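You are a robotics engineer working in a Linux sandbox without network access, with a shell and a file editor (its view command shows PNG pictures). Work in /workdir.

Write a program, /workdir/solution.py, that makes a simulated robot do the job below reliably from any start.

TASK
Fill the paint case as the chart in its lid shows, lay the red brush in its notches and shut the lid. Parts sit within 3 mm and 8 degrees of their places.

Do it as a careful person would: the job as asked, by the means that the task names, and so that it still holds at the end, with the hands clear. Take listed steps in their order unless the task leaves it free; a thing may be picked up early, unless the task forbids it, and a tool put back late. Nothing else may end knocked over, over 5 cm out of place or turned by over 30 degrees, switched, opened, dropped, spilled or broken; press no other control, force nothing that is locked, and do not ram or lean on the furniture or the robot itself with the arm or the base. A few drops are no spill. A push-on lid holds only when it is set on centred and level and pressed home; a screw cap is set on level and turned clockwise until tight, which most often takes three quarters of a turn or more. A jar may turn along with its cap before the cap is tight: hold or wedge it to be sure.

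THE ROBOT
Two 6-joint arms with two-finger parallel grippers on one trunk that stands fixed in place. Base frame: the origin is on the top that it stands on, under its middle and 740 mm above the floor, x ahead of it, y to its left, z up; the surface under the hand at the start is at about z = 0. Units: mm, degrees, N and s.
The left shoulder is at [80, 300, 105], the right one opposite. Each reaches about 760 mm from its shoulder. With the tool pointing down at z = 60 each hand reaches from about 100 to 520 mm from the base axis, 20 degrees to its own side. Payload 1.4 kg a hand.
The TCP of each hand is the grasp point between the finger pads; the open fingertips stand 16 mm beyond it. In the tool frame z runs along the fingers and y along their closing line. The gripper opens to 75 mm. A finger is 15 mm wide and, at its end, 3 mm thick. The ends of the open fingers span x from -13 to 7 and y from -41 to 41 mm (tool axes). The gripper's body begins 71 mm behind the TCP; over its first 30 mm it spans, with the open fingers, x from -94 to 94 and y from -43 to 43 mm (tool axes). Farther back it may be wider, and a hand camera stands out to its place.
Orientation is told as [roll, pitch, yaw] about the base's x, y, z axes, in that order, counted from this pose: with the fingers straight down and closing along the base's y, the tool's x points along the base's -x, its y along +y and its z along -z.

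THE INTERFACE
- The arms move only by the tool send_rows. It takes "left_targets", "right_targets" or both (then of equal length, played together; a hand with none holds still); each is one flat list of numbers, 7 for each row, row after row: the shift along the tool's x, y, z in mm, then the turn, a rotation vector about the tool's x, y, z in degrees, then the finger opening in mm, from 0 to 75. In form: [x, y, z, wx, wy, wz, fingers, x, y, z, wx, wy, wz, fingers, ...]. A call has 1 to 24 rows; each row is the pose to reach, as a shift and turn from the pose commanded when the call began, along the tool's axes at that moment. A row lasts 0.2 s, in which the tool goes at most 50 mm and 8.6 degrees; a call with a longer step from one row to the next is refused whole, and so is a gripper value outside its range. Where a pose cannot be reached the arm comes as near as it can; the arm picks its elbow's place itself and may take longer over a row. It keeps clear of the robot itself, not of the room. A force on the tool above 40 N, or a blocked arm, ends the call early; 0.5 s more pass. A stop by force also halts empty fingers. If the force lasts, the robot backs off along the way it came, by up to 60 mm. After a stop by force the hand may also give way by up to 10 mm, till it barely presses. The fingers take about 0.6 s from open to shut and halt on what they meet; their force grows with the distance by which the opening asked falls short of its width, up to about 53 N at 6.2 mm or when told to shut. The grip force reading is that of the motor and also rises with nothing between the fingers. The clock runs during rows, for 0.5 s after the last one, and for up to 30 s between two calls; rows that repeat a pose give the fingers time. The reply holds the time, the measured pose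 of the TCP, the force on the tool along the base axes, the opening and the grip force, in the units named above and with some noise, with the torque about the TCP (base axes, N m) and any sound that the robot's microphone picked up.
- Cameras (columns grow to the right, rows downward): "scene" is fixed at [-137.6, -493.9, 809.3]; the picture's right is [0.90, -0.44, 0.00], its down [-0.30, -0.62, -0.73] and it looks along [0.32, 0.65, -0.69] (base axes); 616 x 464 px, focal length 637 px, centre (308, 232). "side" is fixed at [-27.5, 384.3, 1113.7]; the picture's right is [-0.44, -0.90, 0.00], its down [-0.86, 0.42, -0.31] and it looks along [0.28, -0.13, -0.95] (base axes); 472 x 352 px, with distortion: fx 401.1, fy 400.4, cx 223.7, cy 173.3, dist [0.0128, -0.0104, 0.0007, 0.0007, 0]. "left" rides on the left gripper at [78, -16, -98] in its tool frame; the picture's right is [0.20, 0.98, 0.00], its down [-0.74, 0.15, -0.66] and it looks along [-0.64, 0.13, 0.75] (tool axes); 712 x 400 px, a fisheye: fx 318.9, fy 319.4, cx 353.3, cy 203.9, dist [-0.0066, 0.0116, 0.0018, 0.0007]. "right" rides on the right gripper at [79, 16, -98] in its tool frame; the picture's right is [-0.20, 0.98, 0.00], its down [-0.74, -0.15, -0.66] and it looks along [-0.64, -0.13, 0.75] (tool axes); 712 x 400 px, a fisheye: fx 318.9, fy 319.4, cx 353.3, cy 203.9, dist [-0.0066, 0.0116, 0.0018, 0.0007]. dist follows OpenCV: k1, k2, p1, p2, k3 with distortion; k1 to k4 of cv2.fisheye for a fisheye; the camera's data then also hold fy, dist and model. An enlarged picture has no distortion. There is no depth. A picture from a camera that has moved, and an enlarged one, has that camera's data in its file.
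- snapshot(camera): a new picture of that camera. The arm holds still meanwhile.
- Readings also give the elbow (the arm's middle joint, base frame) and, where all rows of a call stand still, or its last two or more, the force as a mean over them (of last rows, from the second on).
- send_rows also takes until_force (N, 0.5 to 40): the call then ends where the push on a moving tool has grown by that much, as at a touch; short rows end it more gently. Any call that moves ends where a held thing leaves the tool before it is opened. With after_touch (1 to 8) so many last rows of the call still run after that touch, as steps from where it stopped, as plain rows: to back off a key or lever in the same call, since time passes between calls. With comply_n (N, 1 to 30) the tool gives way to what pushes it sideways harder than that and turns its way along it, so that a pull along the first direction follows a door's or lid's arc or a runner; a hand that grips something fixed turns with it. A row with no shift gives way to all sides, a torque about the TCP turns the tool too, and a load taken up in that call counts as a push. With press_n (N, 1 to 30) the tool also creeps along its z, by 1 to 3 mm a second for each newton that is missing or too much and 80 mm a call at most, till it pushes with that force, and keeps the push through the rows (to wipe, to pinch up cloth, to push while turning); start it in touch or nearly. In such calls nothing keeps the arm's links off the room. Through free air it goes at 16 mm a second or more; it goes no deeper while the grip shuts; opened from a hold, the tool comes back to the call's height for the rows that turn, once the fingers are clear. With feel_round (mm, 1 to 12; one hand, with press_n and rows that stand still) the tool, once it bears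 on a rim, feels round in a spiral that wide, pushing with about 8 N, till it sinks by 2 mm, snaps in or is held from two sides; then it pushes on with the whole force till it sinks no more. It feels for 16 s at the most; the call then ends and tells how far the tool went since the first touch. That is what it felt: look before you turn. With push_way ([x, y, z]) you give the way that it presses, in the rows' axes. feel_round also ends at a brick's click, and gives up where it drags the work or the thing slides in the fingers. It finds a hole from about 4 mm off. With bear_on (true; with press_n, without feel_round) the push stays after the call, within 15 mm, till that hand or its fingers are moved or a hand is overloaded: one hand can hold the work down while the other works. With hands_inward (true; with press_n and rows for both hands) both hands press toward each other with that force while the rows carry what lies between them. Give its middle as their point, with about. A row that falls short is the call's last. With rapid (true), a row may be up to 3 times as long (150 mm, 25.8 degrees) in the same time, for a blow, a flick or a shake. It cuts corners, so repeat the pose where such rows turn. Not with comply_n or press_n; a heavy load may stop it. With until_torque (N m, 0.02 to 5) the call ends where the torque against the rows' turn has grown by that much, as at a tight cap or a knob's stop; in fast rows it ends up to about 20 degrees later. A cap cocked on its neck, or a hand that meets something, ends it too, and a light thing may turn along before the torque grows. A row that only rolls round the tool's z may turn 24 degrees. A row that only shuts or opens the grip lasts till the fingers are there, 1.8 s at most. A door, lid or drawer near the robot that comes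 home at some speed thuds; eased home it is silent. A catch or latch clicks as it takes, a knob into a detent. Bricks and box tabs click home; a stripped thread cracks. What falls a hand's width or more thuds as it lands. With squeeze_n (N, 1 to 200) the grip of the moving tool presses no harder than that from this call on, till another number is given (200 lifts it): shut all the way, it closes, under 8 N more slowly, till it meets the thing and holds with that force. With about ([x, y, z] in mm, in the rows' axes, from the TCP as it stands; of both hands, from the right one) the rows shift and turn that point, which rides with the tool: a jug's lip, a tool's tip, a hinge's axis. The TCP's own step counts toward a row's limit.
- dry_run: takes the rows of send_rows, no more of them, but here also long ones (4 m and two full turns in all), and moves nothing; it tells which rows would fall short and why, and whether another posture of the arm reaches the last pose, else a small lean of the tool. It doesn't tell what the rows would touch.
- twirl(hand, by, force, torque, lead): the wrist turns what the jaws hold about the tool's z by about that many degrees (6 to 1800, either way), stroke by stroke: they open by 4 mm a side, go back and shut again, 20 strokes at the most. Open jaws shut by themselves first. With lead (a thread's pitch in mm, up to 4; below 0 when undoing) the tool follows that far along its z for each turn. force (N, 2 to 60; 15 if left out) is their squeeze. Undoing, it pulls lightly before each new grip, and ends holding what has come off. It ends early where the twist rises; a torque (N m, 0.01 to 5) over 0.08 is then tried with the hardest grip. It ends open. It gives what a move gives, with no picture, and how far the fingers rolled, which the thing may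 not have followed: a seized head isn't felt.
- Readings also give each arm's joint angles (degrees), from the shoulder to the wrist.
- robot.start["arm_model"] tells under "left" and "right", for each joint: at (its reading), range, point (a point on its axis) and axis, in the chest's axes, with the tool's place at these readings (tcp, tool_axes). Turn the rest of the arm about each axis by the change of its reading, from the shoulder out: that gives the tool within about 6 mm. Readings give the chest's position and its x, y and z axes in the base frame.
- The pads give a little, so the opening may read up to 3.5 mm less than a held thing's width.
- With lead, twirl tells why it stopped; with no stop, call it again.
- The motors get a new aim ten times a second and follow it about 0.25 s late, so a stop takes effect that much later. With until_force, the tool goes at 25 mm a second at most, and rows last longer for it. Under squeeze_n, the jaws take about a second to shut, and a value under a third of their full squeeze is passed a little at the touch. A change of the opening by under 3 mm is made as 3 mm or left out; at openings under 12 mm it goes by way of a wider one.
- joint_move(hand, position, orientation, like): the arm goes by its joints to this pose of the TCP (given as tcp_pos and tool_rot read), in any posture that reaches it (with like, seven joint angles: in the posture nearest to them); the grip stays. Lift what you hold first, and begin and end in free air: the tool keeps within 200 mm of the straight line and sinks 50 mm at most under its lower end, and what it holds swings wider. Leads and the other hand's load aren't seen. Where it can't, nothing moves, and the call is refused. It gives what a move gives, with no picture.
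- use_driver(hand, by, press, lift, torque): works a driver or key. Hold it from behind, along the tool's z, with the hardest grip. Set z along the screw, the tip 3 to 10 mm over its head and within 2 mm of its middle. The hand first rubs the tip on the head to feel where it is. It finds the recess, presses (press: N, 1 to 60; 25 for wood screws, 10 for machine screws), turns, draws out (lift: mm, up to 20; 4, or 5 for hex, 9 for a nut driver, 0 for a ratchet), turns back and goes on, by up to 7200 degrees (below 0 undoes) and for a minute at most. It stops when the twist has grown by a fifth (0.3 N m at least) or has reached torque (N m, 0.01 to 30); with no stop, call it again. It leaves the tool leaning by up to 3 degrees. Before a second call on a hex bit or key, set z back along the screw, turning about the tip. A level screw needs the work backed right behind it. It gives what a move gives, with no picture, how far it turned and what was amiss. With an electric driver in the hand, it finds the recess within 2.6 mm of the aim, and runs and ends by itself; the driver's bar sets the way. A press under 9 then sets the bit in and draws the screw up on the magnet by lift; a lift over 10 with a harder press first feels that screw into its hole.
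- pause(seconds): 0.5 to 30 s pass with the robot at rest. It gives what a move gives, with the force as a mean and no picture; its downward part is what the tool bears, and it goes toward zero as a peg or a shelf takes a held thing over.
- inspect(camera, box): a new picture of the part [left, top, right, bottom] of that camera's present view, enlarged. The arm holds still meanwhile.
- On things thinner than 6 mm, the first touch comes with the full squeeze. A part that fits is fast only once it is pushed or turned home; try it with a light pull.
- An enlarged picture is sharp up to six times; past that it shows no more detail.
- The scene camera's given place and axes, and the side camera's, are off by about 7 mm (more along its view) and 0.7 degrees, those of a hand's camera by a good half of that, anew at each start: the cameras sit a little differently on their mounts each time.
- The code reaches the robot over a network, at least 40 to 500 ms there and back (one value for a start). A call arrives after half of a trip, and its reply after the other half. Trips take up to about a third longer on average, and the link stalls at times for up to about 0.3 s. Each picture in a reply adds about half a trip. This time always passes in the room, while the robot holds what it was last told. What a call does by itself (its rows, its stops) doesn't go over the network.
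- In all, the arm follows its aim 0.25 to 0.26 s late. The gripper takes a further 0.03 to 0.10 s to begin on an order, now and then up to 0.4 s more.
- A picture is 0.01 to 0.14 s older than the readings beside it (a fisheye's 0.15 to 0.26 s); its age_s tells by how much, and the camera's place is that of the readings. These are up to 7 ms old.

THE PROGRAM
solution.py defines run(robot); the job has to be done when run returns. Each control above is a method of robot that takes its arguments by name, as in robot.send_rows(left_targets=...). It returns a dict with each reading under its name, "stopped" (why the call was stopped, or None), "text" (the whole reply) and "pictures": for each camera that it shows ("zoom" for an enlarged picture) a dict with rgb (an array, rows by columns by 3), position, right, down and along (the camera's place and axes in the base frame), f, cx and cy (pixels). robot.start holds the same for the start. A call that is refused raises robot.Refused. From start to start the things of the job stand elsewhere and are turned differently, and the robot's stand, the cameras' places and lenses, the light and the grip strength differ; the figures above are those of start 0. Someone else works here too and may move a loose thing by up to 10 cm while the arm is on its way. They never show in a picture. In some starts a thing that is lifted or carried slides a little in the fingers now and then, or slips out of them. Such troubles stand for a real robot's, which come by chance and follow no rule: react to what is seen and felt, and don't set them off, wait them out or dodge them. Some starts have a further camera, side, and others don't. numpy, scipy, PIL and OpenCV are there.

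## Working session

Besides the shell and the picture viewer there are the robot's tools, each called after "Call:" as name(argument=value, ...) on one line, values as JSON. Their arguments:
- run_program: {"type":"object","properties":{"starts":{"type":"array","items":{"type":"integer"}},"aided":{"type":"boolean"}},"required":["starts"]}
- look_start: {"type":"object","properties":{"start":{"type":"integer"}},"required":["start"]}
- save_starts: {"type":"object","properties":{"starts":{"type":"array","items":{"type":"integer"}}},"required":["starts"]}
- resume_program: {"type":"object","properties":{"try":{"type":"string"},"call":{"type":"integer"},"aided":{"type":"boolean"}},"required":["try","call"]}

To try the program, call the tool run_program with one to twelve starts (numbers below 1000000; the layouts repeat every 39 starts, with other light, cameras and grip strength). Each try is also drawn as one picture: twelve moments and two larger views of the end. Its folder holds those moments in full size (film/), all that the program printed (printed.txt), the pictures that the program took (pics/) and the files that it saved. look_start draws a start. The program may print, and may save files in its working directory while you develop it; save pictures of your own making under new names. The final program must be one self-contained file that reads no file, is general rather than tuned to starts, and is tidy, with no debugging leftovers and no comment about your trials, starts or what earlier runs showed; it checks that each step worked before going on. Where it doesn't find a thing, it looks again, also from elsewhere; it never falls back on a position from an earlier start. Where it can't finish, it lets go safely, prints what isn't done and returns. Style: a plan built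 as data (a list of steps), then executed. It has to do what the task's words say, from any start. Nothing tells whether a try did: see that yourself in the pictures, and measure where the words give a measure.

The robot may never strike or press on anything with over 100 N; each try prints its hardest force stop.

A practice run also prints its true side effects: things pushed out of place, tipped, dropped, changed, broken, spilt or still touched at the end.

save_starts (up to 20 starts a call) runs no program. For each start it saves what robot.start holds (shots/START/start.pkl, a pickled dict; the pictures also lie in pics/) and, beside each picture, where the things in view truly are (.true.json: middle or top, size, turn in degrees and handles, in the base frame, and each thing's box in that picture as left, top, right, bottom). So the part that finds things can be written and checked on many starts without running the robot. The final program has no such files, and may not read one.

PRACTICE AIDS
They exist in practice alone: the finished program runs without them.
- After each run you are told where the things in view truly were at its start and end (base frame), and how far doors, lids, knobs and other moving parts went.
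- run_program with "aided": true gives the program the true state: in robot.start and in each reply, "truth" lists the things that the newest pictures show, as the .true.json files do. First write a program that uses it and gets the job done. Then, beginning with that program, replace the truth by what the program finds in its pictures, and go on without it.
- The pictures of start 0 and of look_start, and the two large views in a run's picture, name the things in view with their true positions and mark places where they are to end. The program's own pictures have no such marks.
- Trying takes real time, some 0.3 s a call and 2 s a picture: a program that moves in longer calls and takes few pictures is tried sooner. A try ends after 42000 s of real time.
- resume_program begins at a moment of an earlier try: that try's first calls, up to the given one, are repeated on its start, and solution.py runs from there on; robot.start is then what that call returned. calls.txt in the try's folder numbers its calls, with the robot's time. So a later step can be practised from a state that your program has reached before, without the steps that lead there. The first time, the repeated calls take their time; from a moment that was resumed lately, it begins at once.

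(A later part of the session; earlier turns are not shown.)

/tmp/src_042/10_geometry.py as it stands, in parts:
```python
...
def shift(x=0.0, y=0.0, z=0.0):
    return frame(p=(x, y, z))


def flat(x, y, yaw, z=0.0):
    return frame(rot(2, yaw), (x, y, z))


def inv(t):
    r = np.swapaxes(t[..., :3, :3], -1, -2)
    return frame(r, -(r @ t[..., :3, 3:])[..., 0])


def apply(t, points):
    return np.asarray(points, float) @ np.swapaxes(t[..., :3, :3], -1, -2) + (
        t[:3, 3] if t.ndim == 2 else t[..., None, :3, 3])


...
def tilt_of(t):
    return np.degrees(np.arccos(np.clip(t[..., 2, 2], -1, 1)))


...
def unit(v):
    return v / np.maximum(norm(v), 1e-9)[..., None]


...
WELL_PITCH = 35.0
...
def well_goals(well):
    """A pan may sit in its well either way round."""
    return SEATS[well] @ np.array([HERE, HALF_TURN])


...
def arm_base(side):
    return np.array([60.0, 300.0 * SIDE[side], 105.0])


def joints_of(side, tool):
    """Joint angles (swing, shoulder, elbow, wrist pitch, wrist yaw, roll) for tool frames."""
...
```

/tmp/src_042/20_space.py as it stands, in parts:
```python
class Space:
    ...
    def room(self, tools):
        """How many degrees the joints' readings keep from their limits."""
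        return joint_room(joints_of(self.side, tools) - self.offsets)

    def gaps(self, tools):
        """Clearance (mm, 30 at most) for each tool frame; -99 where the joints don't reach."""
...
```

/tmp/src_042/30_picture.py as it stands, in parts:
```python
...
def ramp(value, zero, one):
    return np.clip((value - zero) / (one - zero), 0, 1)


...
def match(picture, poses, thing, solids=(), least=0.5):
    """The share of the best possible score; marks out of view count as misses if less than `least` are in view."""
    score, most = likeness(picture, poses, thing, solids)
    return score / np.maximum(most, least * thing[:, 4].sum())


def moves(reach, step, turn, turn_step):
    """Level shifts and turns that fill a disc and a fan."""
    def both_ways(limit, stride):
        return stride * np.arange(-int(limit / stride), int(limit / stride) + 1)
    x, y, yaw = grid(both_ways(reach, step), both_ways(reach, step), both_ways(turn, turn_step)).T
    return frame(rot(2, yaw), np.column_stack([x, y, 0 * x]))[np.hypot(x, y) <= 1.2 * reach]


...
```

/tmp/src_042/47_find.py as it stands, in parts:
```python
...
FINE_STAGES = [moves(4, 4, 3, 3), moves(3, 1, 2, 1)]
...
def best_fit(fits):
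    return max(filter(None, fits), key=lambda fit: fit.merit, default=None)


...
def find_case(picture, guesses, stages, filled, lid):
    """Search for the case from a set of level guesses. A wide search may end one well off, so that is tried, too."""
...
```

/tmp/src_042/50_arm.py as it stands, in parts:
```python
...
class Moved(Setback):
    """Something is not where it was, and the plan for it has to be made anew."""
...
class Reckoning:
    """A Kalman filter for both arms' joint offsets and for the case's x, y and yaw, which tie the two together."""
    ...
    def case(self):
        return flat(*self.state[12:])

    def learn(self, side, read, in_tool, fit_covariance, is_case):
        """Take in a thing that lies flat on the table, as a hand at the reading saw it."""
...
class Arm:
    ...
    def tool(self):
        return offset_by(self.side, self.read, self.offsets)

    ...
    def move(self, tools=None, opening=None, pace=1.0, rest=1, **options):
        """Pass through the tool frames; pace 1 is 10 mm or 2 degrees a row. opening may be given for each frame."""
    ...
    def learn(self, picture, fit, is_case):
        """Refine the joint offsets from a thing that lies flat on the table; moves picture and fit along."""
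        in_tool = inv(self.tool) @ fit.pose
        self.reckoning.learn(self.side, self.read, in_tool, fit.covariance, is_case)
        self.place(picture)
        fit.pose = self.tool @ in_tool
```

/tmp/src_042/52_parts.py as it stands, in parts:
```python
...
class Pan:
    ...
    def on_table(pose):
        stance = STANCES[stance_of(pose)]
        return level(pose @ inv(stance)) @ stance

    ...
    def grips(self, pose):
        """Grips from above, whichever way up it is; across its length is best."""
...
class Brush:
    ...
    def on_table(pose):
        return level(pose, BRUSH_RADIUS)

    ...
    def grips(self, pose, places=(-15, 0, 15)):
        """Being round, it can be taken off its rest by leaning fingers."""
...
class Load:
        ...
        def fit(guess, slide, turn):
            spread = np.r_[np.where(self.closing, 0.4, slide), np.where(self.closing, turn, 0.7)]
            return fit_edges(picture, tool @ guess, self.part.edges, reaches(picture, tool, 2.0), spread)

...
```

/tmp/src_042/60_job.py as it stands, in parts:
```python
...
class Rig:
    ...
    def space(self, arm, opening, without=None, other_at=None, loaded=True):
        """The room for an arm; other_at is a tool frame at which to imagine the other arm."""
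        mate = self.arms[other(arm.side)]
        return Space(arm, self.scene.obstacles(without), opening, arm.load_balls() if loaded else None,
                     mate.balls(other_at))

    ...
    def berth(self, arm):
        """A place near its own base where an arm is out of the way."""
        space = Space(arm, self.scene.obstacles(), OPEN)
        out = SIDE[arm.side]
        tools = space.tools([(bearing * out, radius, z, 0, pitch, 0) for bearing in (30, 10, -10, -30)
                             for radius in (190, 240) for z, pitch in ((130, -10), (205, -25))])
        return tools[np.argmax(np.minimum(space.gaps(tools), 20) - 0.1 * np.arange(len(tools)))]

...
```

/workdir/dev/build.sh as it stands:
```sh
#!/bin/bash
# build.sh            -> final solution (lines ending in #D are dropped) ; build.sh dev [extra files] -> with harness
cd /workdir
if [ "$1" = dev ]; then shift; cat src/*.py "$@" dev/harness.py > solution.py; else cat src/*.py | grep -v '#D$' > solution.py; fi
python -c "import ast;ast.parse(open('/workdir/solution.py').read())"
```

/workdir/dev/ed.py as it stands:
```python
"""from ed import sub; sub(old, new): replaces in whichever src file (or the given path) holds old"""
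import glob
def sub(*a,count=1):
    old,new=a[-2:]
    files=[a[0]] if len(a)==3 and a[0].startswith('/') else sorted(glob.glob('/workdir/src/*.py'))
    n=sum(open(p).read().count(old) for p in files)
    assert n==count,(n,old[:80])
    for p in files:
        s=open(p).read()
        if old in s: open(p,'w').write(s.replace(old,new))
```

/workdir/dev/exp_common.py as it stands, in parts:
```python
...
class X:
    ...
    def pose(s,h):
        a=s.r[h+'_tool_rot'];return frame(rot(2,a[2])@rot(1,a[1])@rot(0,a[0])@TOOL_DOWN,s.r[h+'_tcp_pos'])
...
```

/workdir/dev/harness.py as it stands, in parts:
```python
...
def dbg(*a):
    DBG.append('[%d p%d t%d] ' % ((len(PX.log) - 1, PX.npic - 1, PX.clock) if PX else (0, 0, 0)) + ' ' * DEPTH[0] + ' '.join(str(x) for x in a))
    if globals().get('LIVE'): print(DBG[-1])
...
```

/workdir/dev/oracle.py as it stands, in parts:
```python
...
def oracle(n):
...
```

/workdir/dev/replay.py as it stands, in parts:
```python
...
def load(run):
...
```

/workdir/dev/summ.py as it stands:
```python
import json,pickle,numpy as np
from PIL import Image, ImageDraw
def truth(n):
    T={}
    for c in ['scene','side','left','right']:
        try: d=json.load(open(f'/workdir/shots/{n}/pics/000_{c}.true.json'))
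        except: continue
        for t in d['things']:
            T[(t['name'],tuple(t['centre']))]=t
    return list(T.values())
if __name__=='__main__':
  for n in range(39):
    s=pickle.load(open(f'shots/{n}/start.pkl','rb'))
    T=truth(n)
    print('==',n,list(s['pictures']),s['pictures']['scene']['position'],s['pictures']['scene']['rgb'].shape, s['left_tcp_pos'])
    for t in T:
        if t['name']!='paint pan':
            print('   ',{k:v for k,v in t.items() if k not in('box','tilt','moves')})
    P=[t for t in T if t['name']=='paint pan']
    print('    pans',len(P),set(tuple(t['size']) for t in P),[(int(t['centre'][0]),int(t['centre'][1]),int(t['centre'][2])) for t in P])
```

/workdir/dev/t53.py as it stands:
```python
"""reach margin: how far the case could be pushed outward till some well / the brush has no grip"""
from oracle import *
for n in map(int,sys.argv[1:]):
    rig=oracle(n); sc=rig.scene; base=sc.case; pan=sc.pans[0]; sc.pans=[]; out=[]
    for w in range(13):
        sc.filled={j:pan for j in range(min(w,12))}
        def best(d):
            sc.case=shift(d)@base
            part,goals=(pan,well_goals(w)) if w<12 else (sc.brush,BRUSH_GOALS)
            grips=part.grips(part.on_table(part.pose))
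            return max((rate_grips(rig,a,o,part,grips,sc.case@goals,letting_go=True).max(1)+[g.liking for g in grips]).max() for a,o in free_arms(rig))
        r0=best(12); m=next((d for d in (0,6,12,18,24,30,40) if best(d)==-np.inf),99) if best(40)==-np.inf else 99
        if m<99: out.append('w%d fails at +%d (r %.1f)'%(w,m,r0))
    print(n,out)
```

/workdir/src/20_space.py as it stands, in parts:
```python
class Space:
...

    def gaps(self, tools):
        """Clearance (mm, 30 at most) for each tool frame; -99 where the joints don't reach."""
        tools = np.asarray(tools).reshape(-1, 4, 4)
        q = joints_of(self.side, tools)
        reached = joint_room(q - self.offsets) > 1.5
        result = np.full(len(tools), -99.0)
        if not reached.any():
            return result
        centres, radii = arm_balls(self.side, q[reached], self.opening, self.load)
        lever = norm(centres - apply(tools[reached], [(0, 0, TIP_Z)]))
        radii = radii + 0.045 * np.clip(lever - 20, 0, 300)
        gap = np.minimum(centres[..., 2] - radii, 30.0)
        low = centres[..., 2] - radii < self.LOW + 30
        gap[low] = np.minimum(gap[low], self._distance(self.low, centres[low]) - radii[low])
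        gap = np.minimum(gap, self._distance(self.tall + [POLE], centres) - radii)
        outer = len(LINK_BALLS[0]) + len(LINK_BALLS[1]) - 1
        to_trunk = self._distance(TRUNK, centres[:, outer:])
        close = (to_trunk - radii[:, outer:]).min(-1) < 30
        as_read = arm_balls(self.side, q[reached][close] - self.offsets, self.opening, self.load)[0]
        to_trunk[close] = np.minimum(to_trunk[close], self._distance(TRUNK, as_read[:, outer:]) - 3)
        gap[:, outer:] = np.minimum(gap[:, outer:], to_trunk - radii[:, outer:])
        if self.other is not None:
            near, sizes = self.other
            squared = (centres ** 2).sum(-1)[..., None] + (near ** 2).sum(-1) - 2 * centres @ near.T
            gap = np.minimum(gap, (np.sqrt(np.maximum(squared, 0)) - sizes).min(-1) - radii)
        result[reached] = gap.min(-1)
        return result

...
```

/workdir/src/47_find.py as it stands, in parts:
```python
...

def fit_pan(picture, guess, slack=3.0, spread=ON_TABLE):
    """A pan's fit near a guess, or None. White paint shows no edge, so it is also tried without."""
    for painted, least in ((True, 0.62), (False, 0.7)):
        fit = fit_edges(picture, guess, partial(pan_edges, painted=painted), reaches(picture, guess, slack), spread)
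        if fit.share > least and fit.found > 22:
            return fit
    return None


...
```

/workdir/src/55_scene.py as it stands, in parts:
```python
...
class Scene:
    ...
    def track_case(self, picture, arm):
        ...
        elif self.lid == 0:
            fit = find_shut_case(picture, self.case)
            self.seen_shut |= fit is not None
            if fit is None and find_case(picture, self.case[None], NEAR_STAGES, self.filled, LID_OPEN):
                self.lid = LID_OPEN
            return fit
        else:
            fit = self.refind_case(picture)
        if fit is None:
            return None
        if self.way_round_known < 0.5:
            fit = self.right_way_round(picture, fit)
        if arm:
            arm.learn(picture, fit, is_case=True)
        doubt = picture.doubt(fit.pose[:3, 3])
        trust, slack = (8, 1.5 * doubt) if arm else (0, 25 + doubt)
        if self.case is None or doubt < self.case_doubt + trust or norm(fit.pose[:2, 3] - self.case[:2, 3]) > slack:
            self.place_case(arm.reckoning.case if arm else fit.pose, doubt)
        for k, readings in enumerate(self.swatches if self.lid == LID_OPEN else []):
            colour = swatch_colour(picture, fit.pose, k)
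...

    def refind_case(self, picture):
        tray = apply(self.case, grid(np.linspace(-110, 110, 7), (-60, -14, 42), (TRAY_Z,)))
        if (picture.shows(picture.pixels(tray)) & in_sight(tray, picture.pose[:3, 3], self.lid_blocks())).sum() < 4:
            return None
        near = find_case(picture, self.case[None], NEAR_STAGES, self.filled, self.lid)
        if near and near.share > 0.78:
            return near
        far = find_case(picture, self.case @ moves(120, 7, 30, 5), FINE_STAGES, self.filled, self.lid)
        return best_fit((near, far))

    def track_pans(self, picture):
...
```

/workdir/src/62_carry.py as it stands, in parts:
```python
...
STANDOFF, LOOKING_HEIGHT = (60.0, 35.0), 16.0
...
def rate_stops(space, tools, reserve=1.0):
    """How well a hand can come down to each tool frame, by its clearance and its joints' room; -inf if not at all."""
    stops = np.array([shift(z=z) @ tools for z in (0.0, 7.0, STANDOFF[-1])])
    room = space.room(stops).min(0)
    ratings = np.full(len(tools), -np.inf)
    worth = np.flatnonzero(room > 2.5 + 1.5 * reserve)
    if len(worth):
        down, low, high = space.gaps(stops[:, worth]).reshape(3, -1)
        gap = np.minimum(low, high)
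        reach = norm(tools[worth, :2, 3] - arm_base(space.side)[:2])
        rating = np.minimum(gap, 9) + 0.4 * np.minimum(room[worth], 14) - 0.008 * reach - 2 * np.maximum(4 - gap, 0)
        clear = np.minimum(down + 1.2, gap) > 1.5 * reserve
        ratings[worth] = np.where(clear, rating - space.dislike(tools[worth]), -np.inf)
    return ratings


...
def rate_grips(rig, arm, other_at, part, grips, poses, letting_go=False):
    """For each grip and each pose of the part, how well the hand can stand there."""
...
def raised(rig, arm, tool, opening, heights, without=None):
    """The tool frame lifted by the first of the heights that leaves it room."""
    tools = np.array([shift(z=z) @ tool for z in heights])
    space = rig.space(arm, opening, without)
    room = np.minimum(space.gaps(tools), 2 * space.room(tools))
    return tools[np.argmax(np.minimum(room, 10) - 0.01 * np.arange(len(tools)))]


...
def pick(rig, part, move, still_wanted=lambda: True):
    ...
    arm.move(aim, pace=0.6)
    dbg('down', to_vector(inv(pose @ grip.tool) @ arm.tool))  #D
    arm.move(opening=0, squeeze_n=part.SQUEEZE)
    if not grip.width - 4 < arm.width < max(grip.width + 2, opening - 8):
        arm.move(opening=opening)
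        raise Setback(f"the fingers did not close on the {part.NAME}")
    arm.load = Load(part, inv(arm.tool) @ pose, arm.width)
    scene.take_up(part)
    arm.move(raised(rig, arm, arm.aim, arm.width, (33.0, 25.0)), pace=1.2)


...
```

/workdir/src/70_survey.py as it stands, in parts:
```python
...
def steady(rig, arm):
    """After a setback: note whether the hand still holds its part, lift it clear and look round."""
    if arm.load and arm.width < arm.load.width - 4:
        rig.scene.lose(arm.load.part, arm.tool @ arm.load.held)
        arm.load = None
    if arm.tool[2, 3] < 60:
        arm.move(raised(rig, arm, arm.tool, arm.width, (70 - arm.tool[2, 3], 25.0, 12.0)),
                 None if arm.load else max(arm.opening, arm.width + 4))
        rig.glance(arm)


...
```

```bash
cd /workdir/dev; grep -n "^PITCHES" ../src/*.py; grep -E "pic " ../runs/042_start251/dbg.txt | tail -45 | awk 'NR%5==0' | cut -c1-150; cat > t54.py <<'E'
from oracle import *
rig=oracle(17); sc=rig.scene; pan=sc.pans[0]; sc.pans=[]; sc.filled={j:pan for j in range(6)}
rig.reckoning.state[Reckoning.SLOTS['right']]=[1.7,-0.1,0.1,-3.8,-0.2,1.5]
a=rig.arms['right']; o=rig.berth(rig.arms['left'])
for c in (flat(532,-52,-178),flat(535,-50,-177),flat(538,-48,-177)):
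    sc.case=c; grips=pan.grips(pan.on_table(pan.pose)); goals=sc.case@well_goals(6)
    R=rate_grips(rig,a,o,pan,grips,goals,letting_go=True); print('best',R.max())
    sp=rig.space(a,48,pan,o,loaded=False)
    for g in grips:
        for goal in goals[:1]:
            t=goal@g.squared; st=np.array([shift(z=z)@t for z in (0,7,35)]); q=joints_of('right',st)-a.offsets
            if q[0,2]>20 and abs(q[0,5])<118: print('  w',g.width,'tilt %.0f'%(180-tilt_of(t)),'elbow',q[:,2].round(),'room',sp.room(st).round(1),'gap',sp.gaps(st).round(1),'cam z %.0f'%(t@a.mount)[2,3])
E
OMP_NUM_THREADS=1 python t54.py
```

```text
../src/52_parts.py:47:PITCHES = (-50, -40, -30, -20, -10, 0, 10, 20, 30, 40)
[401 p135 t767]   pic left case None pans 7 as 6 chart 12 brush (21, 3) [ 2.8  1.2 -0.8  2.4 -1.4 -1.2]
[411 p140 t789]   pic left case ('0.85', (21, 3)) pans 7 as 6 chart 12 brush (21, 3) [ 3.   1.  -0.7  2.3 -1.5 -1. ]
[421 p145 t811]   pic left case ('0.76', (21, 3)) pans 7 as 6 chart 12 brush (21, 3) [ 3.   0.6 -0.3  2.1 -1.5 -1. ]
[431 p150 t832]   pic left case None pans 7 as 6 chart 12 brush (21, 3) [ 3.   0.5 -0.1  2.2 -1.6 -1.1]
[441 p155 t854]   pic left case ('0.78', (23, 3)) pans 7 as 6 chart 12 brush (21, 3) [ 3.   0.5 -0.1  2.3 -1.7 -1.1]
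[451 p160 t877]   pic left case ('0.90', (21, 3)) pans 7 as 6 chart 12 brush (21, 3) [ 3.   0.3 -0.2  2.3 -1.7 -0.9]
[461 p165 t897]   pic left case ('0.76', (22, 3)) pans 7 as 6 chart 12 brush (21, 3) [ 3.   0.4 -0.2  2.4 -1.9 -1. ]
[471 p170 t917]   pic left case None pans 7 as 6 chart 12 brush (21, 3) [ 3.   0.5 -0.1  2.2 -1.8 -0.8]
[481 p175 t937]   pic left case ('0.87', (20, 3)) pans 7 as 6 chart 12 brush (21, 3) [ 3.1  0.5 -0.2  2.2 -1.8 -1. ]
best -7.763884742678322
  w 36.0 tilt 50 elbow [67. 66. 62.] room [35.  34.1 29.9] gap [-7.3 -0.8 23.7] cam z 32
  w 36.0 tilt 40 elbow [42. 41. 30.] room [10.4  8.9  5.4] gap [ 1.9  8.9 29.3] cam z 55
best -inf
  w 36.0 tilt 50 elbow [66. 65. 60.] room [33.6 32.7 28.3] gap [-7.3 -0.8 23.7] cam z 32
  w 36.0 tilt 40 elbow [40. 38. 25.] room [8.5 7.9 3.6] gap [ 1.9  8.9 29.3] cam z 55
best -inf
  w 36.0 tilt 50 elbow [64. 63. 58.] room [31.8 30.9 26.4] gap [-7.3 -0.8 23.7] cam z 32
  w 36.0 tilt 40 elbow [36. 34. 13.] room [ 7.3  6.5 -0.3] gap [  1.9   8.9 -99. ] cam z 55
```

```bash
cd /workdir/dev; grep -n "ramp =\|def ramp" -A3 ../src/*.py | head; cat > /tmp/e.py <<'E'
from ed import sub
sub('''    def gaps(self, tools):
        """Clearance (mm, 30 at most)''','''    def lifted(self, tools, z):
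        """Tool frames raised by z; where that would stretch the arm, they also come toward its base."""
        tools = shift(z=z) @ tools
        stretch = ramp((joints_of(self.side, tools) - self.offsets)[..., 2:3], 55, 35)
        tools[..., :3, 3] += min(z / 2, 16) * stretch * unit((arm_base(self.side) - tools[..., :3, 3]) * (1, 1, 0))
        return tools

    def gaps(self, tools):
        """Clearance (mm, 30 at most)''')
sub('''    stops = np.array([shift(z=z) @ tools for z in (0.0, 7.0, STANDOFF[-1])])
''','''    stops = np.array([tools, shift(z=7) @ tools, space.lifted(tools, STANDOFF[-1])])
''')
sub('''    tools = np.array([shift(z=z) @ tool for z in heights])
    space = rig.space(arm, opening, without)
''','''    space = rig.space(arm, opening, without)
    tools = np.array([space.lifted(tool, z) for z in heights])
''')
sub('''    arm.move(raised(rig, arm, arm.aim, arm.width, (33.0, 25.0)), pace=1.2)
''','''    arm.move([shift(z=14) @ arm.aim, raised(rig, arm, arm.aim, arm.width, (33.0, 25.0))], pace=1.2)
''')
sub('''        arm.move(raised(rig, arm, arm.tool, arm.width, (70 - arm.tool[2, 3], 25.0, 12.0)),
                 None if arm.load else max(arm.opening, arm.width + 4))
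''','''        clear = raised(rig, arm, arm.tool, arm.width, (70 - arm.tool[2, 3], 25.0, 12.0))
        arm.move([shift(z=10) @ arm.tool, clear], None if arm.load else max(arm.opening, arm.width + 4))
''')
sub('''def fit_pan(picture, guess, slack=3.0''','''def one_well_off(case, fit):
    x, y, _ = apply(inv(case), fit.pose[:3, 3])
    return abs(abs(x) - WELL_PITCH) < 15 and abs(y) < 15


def fit_pan(picture, guess, slack=3.0''')
sub('''        if near and near.share > 0.78:
            return near
        far = find_case(picture, self.case @ moves(120, 7, 30, 5), FINE_STAGES, self.filled, self.lid)
        return best_fit((near, far))
''','''        if near and near.share > 0.78 and not one_well_off(self.case, near):
            return near
        far = find_case(picture, self.case @ moves(120, 7, 30, 5), FINE_STAGES, self.filled, self.lid)
        return best_fit(fit for fit in (near, far) if fit and (fit.share > 0.8 or not one_well_off(self.case, fit)))
''')
sub('''    def refind_case(self, picture):
''','''    def refind_case(self, picture):
        """The row of wells also matches itself one well on, so only a very good fit is believed there."""
''')
sub('''    if fit is None:
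        raise Moved("the case")
    arm.learn(picture, fit, is_case=True)
''','''    if fit is None or one_well_off(scene.case, fit):
        raise Moved("the case")
    arm.learn(picture, fit, is_case=True)
''')
E
PYTHONPATH=. python /tmp/e.py; OMP_NUM_THREADS=1 python t53.py 17 22;  OMP_NUM_THREADS=1 python t54.py | grep best; grep -n "^def unit" -A3 ../src/10*.py; grep -n "^def arm_base" -A3 ../src/10*.py; cat allfake.sh
```

```text
../src/30_picture.py:11:def ramp(value, zero, one):
../src/30_picture.py-12-    return np.clip((value - zero) / (one - zero), 0, 1)
../src/30_picture.py-13-
../src/30_picture.py-14-
17 ['w6 fails at +40 (r -7.5)']
22 ['w6 fails at +30 (r -9.4)']
best -6.370045071396917
best -6.804570246921083
best -7.370791666599089
96:def unit(v):
97-    return v / np.maximum(norm(v), 1e-9)[..., None]
98-
99-
171:def arm_base(side):
172-    return np.array([60.0, 300.0 * SIDE[side], 105.0])
173-
174-
#!/bin/bash
cd /workdir/dev; export OMP_NUM_THREADS=1 OPENBLAS_NUM_THREADS=1
python fake.py "$@" $(seq 0 2 38) > /tmp/a.txt 2>&1 & python fake.py "$@" $(seq 1 2 38) > /tmp/b.txt 2>&1; wait
```

```bash
cd /workdir; (dev/allfake.sh >/dev/null 2>&1 &); grep -E "^\[" runs/042_start239/dbg.txt | awk -F'[][ ]' '$2+0>=28 && $2+0<=80' | grep -v "pic fixed\|steady\|= left\|= right\| view" | sed -E 's/ pans.*chart 12 brush [^[]*/ /; s/ p[0-9]+ t[0-9]+\]/]/' | cut -c1-150 | head -50; sed -n 1,165p src/64_lid.py | grep -v '#D$'
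```

```text
[30]   lid width 0.0
[30]   !! Setback the lid is not between the fingers
[30]  leave_lid_open Fork(right -122,-138 f1 [-37. -15.]>[-25.  15.] end 55 r40)
[30]   turn_lid Fork(right -122,-138 f1 [-37. -15.]>[-25.  15.] end 55 r40) 112.0 
[33]   pic right case None [-1.9  0.4  0.2  1.  -0.8  0.4]
[33]  look_where_it_fell 
[33] attempt fetch out pans from behind the lid
[33]  best_hold [pan(350 285 0 y38 t0)] = Fork(right -90,-163 f-1 [-47. -15.]>[-25. -15.] end 55 r40) (3s cpu)
[33]  take_lid Fork(right -90,-163 f-1 [-47. -15.]>[-25. -15.] end 55 r40)
[33]   travel right (258 241 176 y3 t29) 75.0 True 
[35]   pic right case ('0.92', (1, 0)) [-0.6  0.6 -0.1  1.6 -1.6  2.9]
[38]   turn_lid Fork(right -90,-163 f-1 [-47. -15.]>[-25. -15.] end 55 r40) 95.0 
[41]   lid width 21.8
[41]   turn_lid Fork(right -90,-163 f-1 [-47. -15.]>[-25. -15.] end 55 r40) 55.0 
[46]   lid width 0.0
[46]   !! Setback the lid is not between the fingers
[46]  leave_lid_open Fork(right -90,-163 f-1 [-47. -15.]>[-25. -15.] end 55 r40) 
[46]  look_where_it_fell 
[46] attempt fetch out pans from behind the lid
[46]  best_hold [pan(350 285 0 y38 t0)] = Fork(right -50,-163 f1 [-47. -45.]>[-12.   0.] end 55 r42)
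[46]  take_lid Fork(right -50,-163 f1 [-47. -45.]>[-12.   0.] end 55 r42)
[46]   travel right (290 252 172 y165 t50) 75.0 True
[49]    pic right case ('0.86', (1, -1)) [-0.5  0.5 -0.1  2.  -1.5  3.3]
[51]   pic right case ('0.80', (3, -1)) [-0.5  0.6 -0.3  2.1 -1.4  3.3]
[54]   turn_lid Fork(right -50,-163 f1 [-47. -45.]>[-12.   0.] end 55 r42) 95.0 
[57]   lid width 21.6
[57]   turn_lid Fork(right -50,-163 f1 [-47. -45.]>[-12.   0.] end 55 r42) 55.0 
[62]   lid width 18.8
[62]  move_aside pan(350 285 0 y38 t0) = Move(25.4 left w36 (-1 0 23 y180 t0) ->(180 376 0 y121 t0))
[62]  put_aside pan(350 285 0 y38 t0) Move(25.4 left w36 (-1 0 23 y180 t0) ->(180 376 0 y121 t0))
[62]   pick pan(350 285 0 y38 t0) Move(25.4 left w36 (-1 0 23 y180 t0) ->(180 376 0 y121 t0))
[62]    travel left (349 284 83 y-142 t0) 52.0
[64]     pic left case None [-0.7 -0.2 -0.  -0.3  0.7  1.6]
[66]    pic left case None [-0.7 -0.2 -0.  -0.3  0.7  1.6]
[67]    colour [0.12 0.49 0.49] [0.13 0.49 0.48] 3.039525997056681
[69]    colour [0.12 0.5  0.5 ] [0.12 0.49 0.49] 3.8057069806531323
[69]    close [ 0.2 -1.   0.1  0.1  0.5 -0.2] [-0.8 -0.3  0.2 -0.7  0.6  1.6]
[71]    down [-1.  -0.5  0.2  0.1  0.1  0.1]
[73]   set_down left (180 376 0 y121 t0)
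[73]    travel left (180 376 55 y-59 t0) 
[79]    let_go left 51.2 


# ---------------------------------------------------------------------------
# Turning the lid
# ---------------------------------------------------------------------------

OVERLAP, PLAY, LET_DOWN = 17.0, 9.0, -4.0
# Frames on the lid's rim, with y pointing inward, at which it may be taken; each with its liking.
BRINKS = [(shift(x, -LID_LENGTH, LID_INNER), 0.0) for x in (-104, -90, -50, 50, 90, 104)] + [
    (flat(side * CASE_HALF[0], 25 - LID_LENGTH, 90 * side, LID_INNER), -10.0) for side in (-1, 1)]


def fork_frame(brink, flip, skew, slant, angle):
    """The tool frame, in the case's, and the opening that put the lid's brink between the fingers.

    The fingers are tipped out of the lid's plane by skew, and turned sideways by slant. Over the last degrees
    the lower one stays above the case's rim and slides out from under the lid; angles below 0 draw it on.
    """
    edge = lid_frame(HERE, max(angle, 0)) @ brink
    axes, thick, skew = edge @ frame(rot(0, -skew)), LID_OUTER - LID_INNER, np.radians(skew)
    lean = max(0.1, -np.tan(skew))
    play = min(PLAY, 11 / lean)
    depth = max(OVERLAP, 12 + play * lean) + thick * max(0.0, -np.sin(skew))
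    outer = play + max(thick * np.cos(skew), thick / np.cos(skew) + depth * np.tan(skew))
    inner = max(min(0.0, depth * np.tan(skew)) - PLAY * ramp(angle, 80, LID_OPEN), outer - 3 - OPEN)
    opening, tip = min(OPEN, outer - inner), apply(axes, (0, depth, inner))
    if tip[2] < TRAY_Z + 4:
        tip = apply(axes, (0, (TRAY_Z + 4 - edge[2, 3]) / axes[2, 1], 0)) + 3 * min(angle, 0) * edge[:3, 1]
    r = axes[:3, :3] @ rot(2, slant) @ rot(0, -90) @ rot(2, 90 + 90 * flip)
    return frame(r, tip + axes[:3, 2] * opening / 2) @ shift(z=-TIP_Z), opening


@dataclass
class Fork:
    """A way to turn the lid with its brink loosely between the open fingers, so that it can neither fall nor slam.

    first and last are the fingers' skew and slant with the lid open and at the angle end.
    """
    arm: Arm
    brink: np.ndarray
    flip: int
    first: np.ndarray
    last: np.ndarray
    end: float
    rating: float

    def at(self, angle):
        skew, slant = self.last + (self.first - self.last) * ramp(angle, max(self.end, 0), LID_OPEN)
        return fork_frame(self.brink, self.flip, skew, slant, angle)

    def sweep(self, case, start, end, step):
        angles = np.linspace(start, end, int(abs(end - start) / step) + 2)
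        tools, openings = zip(*map(self.at, angles))
        return angles, case @ np.array(tools), np.array(openings)

    def drawn_back(self, case, angle, distance):
        skew = self.first[0] if angle == LID_OPEN else self.last[0]
        way = fork_frame(self.brink, self.flip, skew, 0, angle)[0][:3, 2]
        return case @ shift(*-distance * way) @ self.at(angle)[0]


def lid_shell(case, angle):
    """The lid as a hollow tray with its tab."""
    lid, (x, y) = lid_frame(case, max(angle, 0)), (CASE_HALF[0], -LID_LENGTH)
    return [block(lid, low, high) for low, high in (
        ((-x, y, 13), (x, 0, LID_OUTER)), ((-x, y, LID_INNER), (x, y + 7, LID_OUTER)),
        ((-x, y, LID_INNER), (7 - x, 0, LID_OUTER)), ((x - 7, y, LID_INNER), (x, 0, LID_OUTER)),
        ((-19, y - 13, 8), (19, y, LID_OUTER + 1)))]


def rate_fork_frames(rig, arm, space, angle, tools, openings):
    """How well a hand can stand at these frames with the lid at the angle; -inf if not at all."""
    room = space.room(tools)
    gaps = np.full(len(tools), -99.0)
    gaps[room > 4] = space.gaps(shift(z=8 * (angle < 20)) @ tools[room > 4])
    for k in np.flatnonzero(gaps > 2):
        gaps[k] = min(gaps[k], 8 + Space(arm, lid_shell(rig.scene.case, angle), openings[k]).gaps(tools[k])[0])
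    return np.where(gaps > 2, np.minimum(gaps, 12) + 0.4 * np.minimum(room, 14), -np.inf)


def ways_to_fork(rig, end, sides=tuple(SIDE)):
    """Forks that can turn the lid from open to the angle, best first."""
    scene, found = rig.scene, []
    slants = range(-60, 61, 15)
    starts = grid((-47, -37, -24, -12, 0), slants)
    ends = grid([skew for skew in (-25, -12, 0, 15, 30, 37, 45, 55) if 30 <= skew + max(end, 0) <= 75], slants)
    for side in sides:
        arm, mate = rig.arms[side], rig.arms[other(side)]
        space = Space(arm, scene.low_blocks() + [scene.table], OPEN, None, mate.balls(rig.berth(mate)))

        def best(brink, flip, options, angle):
            tools, openings = zip(*(fork_frame(brink, flip, *option, angle) for option in options))
            tools = scene.case @ np.array(tools)
            ratings = rate_fork_frames(rig, arm, space, angle, tools, openings) - 2 * space.dislike(tools)
            return best_first(ratings - 0.06 * np.abs(options[:, 1]) - (options[:, 0] / 40) ** 6, options)[:2]

        for (brink, liking), flip in itertools.product(BRINKS, (-1, 1)):
            firsts = best(brink, flip, starts, LID_OPEN)
            for (a, first), (b, last) in itertools.product(firsts, best(brink, flip, ends, end) if firsts else []):
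                fork = Fork(arm, brink, flip, first, last, end, a + b + liking)
                stops = [(LID_OPEN, fork.drawn_back(scene.case, LID_OPEN, 40), OPEN),
                         *list(zip(*fork.sweep(scene.case, LID_OPEN, end, 14)))[1:-1]]
                fork.rating += min(rate_fork_frames(rig, arm, space, angle, tool[None], [opening])[0]
                                   for angle, tool, opening in stops)
                if fork.rating > -np.inf:
                    found.append(fork)
                    break
    return sorted(found, key=lambda fork: -fork.rating)


def take_lid(rig, fork):
    """Put the fingers round the open lid's edge and ease it forward."""
    arm, scene, case = fork.arm, rig.scene, rig.scene.case
    rig.park(rig.arms[other(arm.side)])
    rig.travel(arm, fork.drawn_back(case, LID_OPEN, 40), OPEN, wary=True)
    rig.glance(arm)
    if shifted(case, scene.case):
        raise Moved("the case")
    arm.follow([fork.drawn_back(scene.case, LID_OPEN, distance) for distance in (33, 16, 0)], [OPEN] * 3, 1)
    for angle in (95.0, fork.end):
        turn_lid(rig, fork, angle)
        if angle > 20 and not feels_lid(arm):
            arm.spoilt.append(scene.case @ fork.at(LID_OPEN)[0])
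            if angle == fork.end:
                arm.at_lid, scene.lid = None, LID_OPEN
            raise Setback("the lid is not between the fingers")


def turn_lid(rig, fork, angle):
    arm, scene = fork.arm, rig.scene
    angles, tools, openings = fork.sweep(scene.case, scene.lid, angle, 2.0)
    reached = -1
    try:
        arm.follow(tools, openings, 10)
    except Setback:
        reached = np.argmin(norm(tools[:, :3, 3] - arm.tool[:3, 3]))
        raise
    finally:
        arm.at_lid, scene.lid = tools[reached], max(angles[reached], 0)


def feels_lid(arm):
    """Whether the lid is between the fingers."""
    opening = arm.opening
    arm.move(opening=0, squeeze_n=4)
    width = arm.width
    arm.move(opening=opening)
    return width > 8


def leave_lid_open(rig, fork):
    arm, scene = fork.arm, rig.scene
    if arm.at_lid is not None:
        try:
            turn_lid(rig, fork, LID_OPEN)
        finally:
            arm.at_lid, scene.lid = None, LID_OPEN
        arm.move([fork.drawn_back(scene.case, LID_OPEN, distance) for distance in (0, 40)], OPEN)
        rig.glance(arm)


def imagine_held_lid(rig, fork, question):
    """The answer to a question about the scene, if the lid were held by this fork."""
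    fork.arm.at_lid, rig.scene.lid = rig.scene.case @ fork.at(fork.end)[0], fork.end
```

```bash
cd /workdir/dev; cat > t55.py <<'E'
import pickle,glob,re,numpy as np
for d in sorted(glob.glob('/workdir/runs/039_*')+glob.glob('/workdir/runs/04*')):
    L=None; lines=open(d+'/dbg.txt').read().split('\n')
    for i,l in enumerate(lines):
        m=re.match(r"\[(\d+) .*take_lid Fork\((\w+) (.*)\)",l)
        if m:
            L=L or pickle.load(open(d+'/log.pkl','rb')); k0=int(m[1]); s=m[2]; W=[]; k1=k0
            for x in lines[i+1:i+22]:
                w=re.match(r"\[(\d+) .*lid width ([\d.]+)",x)
                if 'take_lid' in x: break
                if w: W.append(float(w[2])); k1=int(w[1])
                if len(W)==2: break
            E=[L[k][2][s+'_joint angles'][3] for k in range(k0+1,k1+1) if s+'_tcp_pos' in L[k][2]]
            if E and (min(E)<45 or min(W)<8):
                A=[[t.get('angle',t.get('turned_to')) for t in L[k][2].get('truth',[]) if 'lid' in t['name']] for k in range(k0+1,k1+4)]
                print(d[14:],k0,s,m[3],W,[int(e) for e in E])
L=pickle.load(open('/workdir/runs/042_start239/log.pkl','rb'))
print([t for t in L[40][2]['truth'] if 'lid' in t['name']])
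E
python t55.py; grep SOUND ../runs/042_start239/dbg.txt ../runs/041_start200/dbg.txt | cut -c1-160
```

```text
039_start128 473 right 90,-163 f-1 [-37.  15.]>[45.  0.] end -4 r45 [18.7] [60, 43, 49, 52, 56, 68, 68, 68]
039_start129 457 left 90,-163 f1 [-37. -15.]>[45.  0.] end -4 r45 [18.9] [107, 60, 41, 47, 50, 54, 68, 69, 69]
039_start136 692 left 104,-163 f-1 [-37.  15.]>[45. 15.] end -4 r44 [19.0] [76, 39, 41, 47, 50, 67, 67, 66]
039_start137 586 right -104,-163 f-1 [-37.  30.]>[45.  0.] end -4 r44 [18.7] [77, 44, 46, 50, 55, 64, 65, 65]
039_start160 569 right 90,-163 f-1 [-37.  15.]>[45.  0.] end -4 r45 [0.0] [77, 49, 48, 54, 57, 71, 72, 72]
039_start160 582 left -104,-163 f1 [-37. -30.]>[45.  0.] end -4 r44 [19.7] [118, 66, 40, 42, 45, 50, 67, 67, 67]
040_start179 527 left 90,-163 f-1 [-37.  30.]>[45.  0.] end -4 r44 [18.8] [117, 117, 58, 38, 40, 43, 49, 67, 67, 67]
040_start183 56 left -104,-163 f1 [-37. -30.]>[30.  0.] end 30 r45 [18.9, 29.7] [58, 32, 36, 40, 44, 48, 53, 54, 54, 65, 73, 81, 82, 82, 82]
040_start184 471 left 104,-163 f-1 [-37.  15.]>[45.  0.] end -4 r45 [18.9] [117, 52, 37, 39, 43, 48, 63, 63, 63]
040_start185 50 left -104,-163 f1 [-37. -30.]>[-25.   0.] end 55 r48 [19.1, 17.6] [74, 38, 44, 47, 51, 67, 67, 67, 79, 85, 85, 85, 85]
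040_start185 517 right -90,-163 f-1 [-37.  15.]>[45.  0.] end -4 r45 [18.7] [73, 33, 39, 42, 48, 63, 64, 64]
040_start187 491 right -90,-163 f-1 [-37.  15.]>[45.  0.] end -4 r45 [18.8] [76, 35, 42, 46, 50, 64, 64, 64]
040_start192 538 right -90,-163 f1 [-37. -30.]>[45.  0.] end -4 r44 [18.8] [68, 33, 37, 40, 45, 63, 63, 63]
040_start194 496 right 90,-163 f-1 [-37.  15.]>[45.  0.] end -4 r45 [18.7] [74, 42, 47, 51, 55, 67, 66, 66]
041_start196 55 left 104,-163 f-1 [-37.  45.]>[-25.   0.] end 55 r48 [30.9, 18.4] [99, 61, 42, 46, 48, 52, 80, 80, 80, 100, 115, 117, 118, 118]
041_start196 585 left 104,-163 f-1 [-37.  45.]>[45.  0.] end -4 r43 [23.8] [117, 62, 44, 46, 49, 53, 68, 68, 67]
041_start200 44 right -122,-138 f1 [-37. -15.]>[-25.  15.] end 55 r40 [0.0] [49, 49, 113, 113, 112, 109, 106, 114, 114, 114]
041_start200 59 right -90,-163 f-1 [-47. -15.]>[-25. -15.] end 55 r39 [30.8, 20.5] [31, 30, 32, 33, 73, 73, 74, 98, 123, 127, 127, 127]
041_start203 485 left -104,-163 f1 [-37. -30.]>[45.  0.] end -4 r44 [19.0] [117, 64, 32, 36, 40, 44, 61, 60, 61]
041_start212 741 left 104,-163 f-1 [-47.  45.]>[45.  0.] end -4 r41 [25.0] [52, 42, 39, 44, 42, 53, 53, 53]
042_start212 705 left 104,-163 f-1 [-47.  45.]>[45.  0.] end -4 r41 [29.0] [43, 43, 43, 44, 45, 54, 55, 55]
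042_start239 19 right -122,-138 f1 [-37. -15.]>[-25.  15.] end 55 r40 [0.0] [89, 127, 115, 114, 110, 107, 116, 116, 116]
042_start239 33 right -90,-163 f-1 [-47. -15.]>[-25. -15.] end 55 r40 [21.8, 0.0] [37, 34, 36, 36, 74, 73, 73, 103, 123, 127, 127, 127]
042_start239 46 right -50,-163 f1 [-47. -45.]>[-12.   0.] end 55 r42 [21.6, 18.8] [55, 62, 40, 43, 41, 42, 56, 56, 56, 69, 76, 75, 76, 75]
042_start239 573 right -90,-163 f1 [-47. -30.]>[45.  0.] end -4 r39 [18.8] [39, 29, 29, 30, 32, 50, 51, 51]
[{'name': 'paint case lid', 'centre': [352.0, 242.0, 92.0], 'handles': [[350.0, 254.0, 178.0]], 'moves': 'turns', 'axis': [-0.99, -0.14, 0.0], 'pivot': [356.0, 217.0, 12.0], 'now': 98.4, 'shut_open': [0.0, 112.0]}]
../runs/042_start239/dbg.txt:[588 p206 t1037]     SOUND heard: thud
```

```bash
cd /workdir/dev; python - <<'E'
import pickle
for d,a,b in (('042_start239',19,50),('041_start200',44,60)):
    L=pickle.load(open(f'/workdir/runs/{d}/log.pkl','rb'))
    print(d,[(k,t['now']) for k in range(a,b) for t in L[k][2].get('truth',[]) if 'lid' in t['name']])
E
grep -E "^\[" ../runs/042_start239/dbg.txt | awk -F'[][ ]' '$2+0>=8 && $2+0<=30' | grep -v "pic fixed\|steady\|= left\|= right" | sed -E 's/ pans.*chart 12 brush [^[]*/ /; s/ p[0-9]+ t[0-9]+\]/]/' | cut -c1-150;  grep -E "^\[" ../runs/041_start200/dbg.txt | awk -F'[][ ]' '$2+0>=44 && $2+0<=61' | grep "pic [lr]" | sed -E 's/ pans.*chart 12 brush [^[]*/ /; s/ p[0-9]+ t[0-9]+\]/]/' | cut -c1-150; sed -n 166,200p ../src/64_lid.py
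```

```text
042_start239 [(20, 112.0), (21, 112.0), (22, 112.0), (23, 112.0), (24, 112.0), (25, 112.0), (26, 112.0), (27, 112.0), (28, 112.0), (29, 112.0), (30, 112.0), (31, 112.0), (32, 112.0), (33, 112.0), (34, 112.0), (35, 112.0), (36, 112.0), (37, 112.0), (38, 112.0), (39, 101.0), (40, 98.4), (41, 112.0), (42, 112.0), (43, 112.0), (44, 112.0), (45, 112.0), (46, 112.0), (47, 112.0), (48, 112.0), (49, 112.0)]
041_start200 [(45, 112.0), (46, 112.0), (47, 112.0), (48, 112.0), (49, 112.0), (50, 112.0), (51, 112.0), (52, 112.0), (53, 112.0), (54, 112.0), (55, 112.0), (56, 112.0), (57, 112.0), (58, 112.0), (59, 112.0)]
[13] attempt let both hands sight the case
[13]  view 4 [right]
[15]   pic right case ('0.81', (3, 1)) [-1.9  0.4  0.2  1.  -0.8  0.4]
[15] attempt find the pans and the brush
[15]  view
[17]   pic left case None [-0.3 -0.2  0.1 -0.3  0.7  0.3]
[17]  view
[19]   pic left case None [-0.3 -0.2  0.1 -0.3  0.7  0.3]
[19] attempt see how much room there is
[19]  look_round [  +17] 5
[19]   view 8 
[19] attempt fetch out pans from behind the lid
[19]  best_hold [pan(350 285 0 y38 t0)] = Fork(right -122,-138 f1 [-37. -15.]>[-25.  15.] end 55 r40)
[19]  take_lid Fork(right -122,-138 f1 [-37. -15.]>[-25.  15.] end 55 r40)
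[19]   travel left (225 395 130 y-150 t10) 
[20]   travel right (214 226 143 y-37 t89) 75.0 True
[22]    pic right case None [-1.9  0.4  0.2  1.  -0.8  0.4]
[24]   pic right case None [-1.9  0.4  0.2  1.  -0.8  0.4]
[27]   turn_lid Fork(right -122,-138 f1 [-37. -15.]>[-25.  15.] end 55 r40) 95.0 
[30]   lid width 0.0
[30]   !! Setback the lid is not between the fingers
[30]  leave_lid_open Fork(right -122,-138 f1 [-37. -15.]>[-25.  15.] end 55 r40)
[30]   turn_lid Fork(right -122,-138 f1 [-37. -15.]>[-25.  15.] end 55 r40) 112.0 
[44]   pic left case None [ 0.  -0.  -0.3  0.3  1.1  1. ]
[48]    pic right case None [-1.1  0.9 -0.1  0.9 -1.1  1.5]
[50]   pic right case None [-1.1  0.9 -0.1  0.9 -1.1  1.5]
[59]   pic right case None [-1.1  0.9 -0.1  0.9 -1.1  1.5]
[61]   pic right case ('0.95', (5, 0)) [-0.1  0.5 -0.2  2.3 -1.6  3.6]
    try:
        return question()
    finally:
        fork.arm.at_lid, rig.scene.lid = None, LID_OPEN


def best_hold(rig, parts):
    """The fork that leaves the other hand the best grips on parts behind the lid, or None."""
    def grips_left(fork, makeshift):
        return imagine_held_lid(rig, fork, lambda: [max(20 + best_grip(rig, part, makeshift), 0) for part in parts])

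    kinds = [ways_to_fork(rig, angle, [side]) for side, angle in itertools.product(SIDE, (55.0, 30.0))]
    best, best_rating = None, -np.inf
    for makeshift, most in ((False, None), (True, 3)):
        for fork in (fork for forks in kinds for fork in forks[:most]):
            grips = grips_left(fork, makeshift)
            rating = sum(grips) + 0.03 * fork.end + 0.5 * (fork.rating - 48)
            if any(grips) and rating > best_rating:
                best, best_rating = fork, rating
        if best_rating > 20 * len(parts):
            break
    return best
```

```bash
sleep 560; cat /tmp/a.txt /tmp/b.txt | cut -c1-140 | tail -50
```

```text
0 OK 53s 250 via*3; lid(l 90 -4) {'lid': (-1.0, 'brush[319   0]:move/pick/put_aside/fetch'), 'z': (-1.0, 'pan[ 292 -125]:move/lower/set_down
2 OK 44s 249 lid(l -90 55); via*2; lid(l -90 -4) {'table': (-7.0, ':move/raise_hands/attempt/execute'), 'z': (-1.0, 'pan[ 15 -98]:move/lower
4 OK 38s 267 lid(l -104 55); via*4; lid(r 104 -4) {'lid': (0.3, 'pan[ 626 -145]:settle/pick/put_aside/fetch'), 'z': (-1.0, 'pan[ 626 -145]:m
6 OK 19s 212 via; lid(l -104 -4) {'z': (-1.0, 'pan[ 180 -280]:move/lower/set_down/put_aside'), 'low': (-2.7, 'pan[ 255 -441]:move/let_go/sea
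8 OK 23s 222 via*2; lid(r 90 -4) {'z': (-1.0, 'pan[ 435 -278]:move/lower/set_down/put_aside')}
10 OK 34s 258 lid(r 104 55); via*3; lid(l 90 -4) {'z': (-1.0, 'pan[540 -86]:move/lower/set_down/put_aside'), 'low': (-2.5, 'pan[ 230 -228]:m
12 OK 26s 253 lid(r 122 30); via*2; lid(l 104 -4) {'lid': (-0.2, 'pan[166 -23]:move/let_go/seat_pan/fill_well'), 'z': (-1.0, 'pan[526  88]:m
14 OK 32s 261 lid(l -50 55); via*3; lid(r -104 -4) {'z': (-1.0, 'pan[ 143 -361]:move/lower/set_down/put_aside'), 'low': (-2.7, 'pan[162 -82]
16 OK 19s 226 via*2; lid(l 90 -4) {'lid': (-0.2, 'pan[66 60]:move/let_go/seat_pan/fill_well'), 'z': (-1.0, 'pan[146 248]:move/lower/set_down
18 OK 28s 250 lid(l -50 55); via*3; lid(l -90 -4) {'z': (-1.0, 'pan[  70 -146]:move/lower/set_down/put_aside'), 'low': (-2.1, 'pan[355 250]:
20 OK 29s 246 lid(l -104 55); via*2; lid(r -104 -4) {'z': (-1.0, 'pan[418  86]:move/lower/set_down/put_aside'), 'low': (-2.7, 'pan[ 413 -268
22 OK 33s 238 via*3; lid(l 104 -4) {'z': (-1.0, 'pan[103 163]:move/lower/set_down/put_aside')}
24 OK 52s 247 via*3; lid(l 104 -4) {'z': (-1.0, 'pan[212  95]:move/lower/set_down/put_aside'), 'low': (-2.8, 'pan[279 -68]:move/let_go/seat_
26 OK 27s 251 lid(l -104 55); via*2; lid(r -90 -4) {'z': (-1.0, 'pan[446 249]:move/lower/set_down/put_aside'), 'low': (-2.6, 'pan[ 218 -440]
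28 OK 33s 215 via; lid(l 104 -4) {'z': (-1.0, 'pan[ 176 -250]:move/lower/set_down/put_aside'), 'low': (-2.6, 'pan[ 242 -316]:move/let_go/sea
30 OK 17s 208 via; lid(l 104 -4) {'lid': (-0.2, 'pan[139 -58]:move/let_go/seat_pan/fill_well'), 'z': (-1.0, 'pan[252 -88]:move/lower/set_dow
32 OK 44s 286 lid(l -50 55); via*5; lid(l 90 -4) {'z': (-1.0, 'pan[ 187 -226]:move/lower/set_down/put_aside'), 'low': (-2.7, 'pan[283  -3]:m
34 OK 18s 222 via*2; lid(r 90 -4) {'z': (-1.0, 'pan[ 121 -163]:move/lower/set_down/put_aside'), 'low': (-2.1, 'pan[103 128]:move/let_go/seat
36 OK 37s 283 lid(r -90 55); via*5; lid(r -90 -4) {'z': (-1.0, 'pan[330 213]:move/lower/set_down/put_aside'), 'low': (-2.1, 'pan[ 178 -208]:
1 OK 46s 257 lid(l 104 55); via*3; lid(l 90 -4) {'z': (-1.0, 'pan[ 182 -235]:move/lower/set_down/put_aside')}
3 OK 49s 257 lid(r 104 55); via*4; !fetch out pans from behind the lid: there is no free spot for the pan; lid(l -104 -4) {'z': (-1.0, 'pan[
5 OK 79s 281 lid(r -50 55); via*4; lid(r -50 -4) {'z': (-1.0, 'pan[ 459 -182]:move/lower/set_down/put_aside'), 'low': (-2.1, 'pan[101 469]:m
7 OK 66s 261 via*4; lid(l 104 -4) {'z': (-1.0, 'pan[ 361 -244]:move/lower/set_down/put_aside'), 'low': (-1.4, 'brush[ 213 -297]:move/follow/
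9 OK 24s 258 lid(l -90 55); via*3; lid(r 90 -4) {'z': (-1.0, 'pan[90  6]:move/lower/set_down/put_aside'), 'low': (-2.6, 'pan[ 192 -467]:move
11 OK 24s 236 lid(r 104 30); via; lid(r 90 -4) {'z': (-1.0, 'pan[427  28]:move/lower/set_down/put_aside'), 'low': (-2.7, 'pan[ 448 -243]:mov
13 OK 68s 244 !fill well 1 of the back row: no clear way for the left arm; via*3; lid(l 50 -4) {'z': (-1.0, 'pan[121 188]:move/lower/set_dow
15 OK 25s 223 via; lid(l -104 -4) {'z': (-1.0, 'pan[126 192]:move/lower/set_down/put_aside'), 'low': (-2.7, 'pan[ 513 -363]:move/let_go/seat
17 OK 33s 261 via*5; lid(l 104 -4) {'z': (-1.0, 'pan[ 485 -286]:move/lower/set_down/put_aside')}
19 OK 25s 228 via*2; lid(l 90 -4) {'z': (-1.0, 'pan[121 208]:move/lower/set_down/put_aside')}
21 OK 32s 253 via*4; lid(r -104 -4) {'z': (-1.0, 'pan[396 186]:move/lower/set_down/put_aside'), 'low': (-2.1, 'pan[197  39]:move/let_go/seat
23 OK 49s 261 lid(l 90 55); via*2; lid(l 90 -4) {'z': (-1.0, 'pan[ 300 -223]:move/lower/set_down/put_aside'), 'low': (-2.6, 'pan[ 275 -319]:
25 OK 28s 262 lid(l 50 55); via*4; lid(l 104 -4) {'z': (-1.0, 'pan[ 232 -264]:move/lower/set_down/put_aside'), 'low': (-2.8, 'pan[132 142]:m
27 OK 38s 237 lid(l -104 55); via; lid(r 90 -4) {'z': (-1.0, 'pan[ 489 -153]:move/lower/set_down/put_aside'), 'low': (-2.6, 'pan[ 225 -280]:
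29 OK 38s 249 lid(l -90 55); via*3; lid(r -90 -4) {'z': (-1.0, 'pan[ 141 -402]:move/lower/set_down/put_aside'), 'low': (-2.6, 'pan[  73 -470
```

```bash
sleep 150; cat /tmp/a.txt /tmp/b.txt | awk '{print $2}' | sort | uniq -c; grep -h '!' /tmp/a.txt /tmp/b.txt | cut -c1-150; pgrep -f fake.py; cd /workdir; dev/build.sh dev; cp -r src /tmp/src_043
```

```text
     39 OK
3 OK 49s 257 lid(r 104 55); via*4; !fetch out pans from behind the lid: there is no free spot for the pan; lid(l -104 -4) {'z': (-1.0, 'pan[500 -62]:m
13 OK 68s 244 !fill well 1 of the back row: no clear way for the left arm; via*3; lid(l 50 -4) {'z': (-1.0, 'pan[121 188]:move/lower/set_down/put_asid
```

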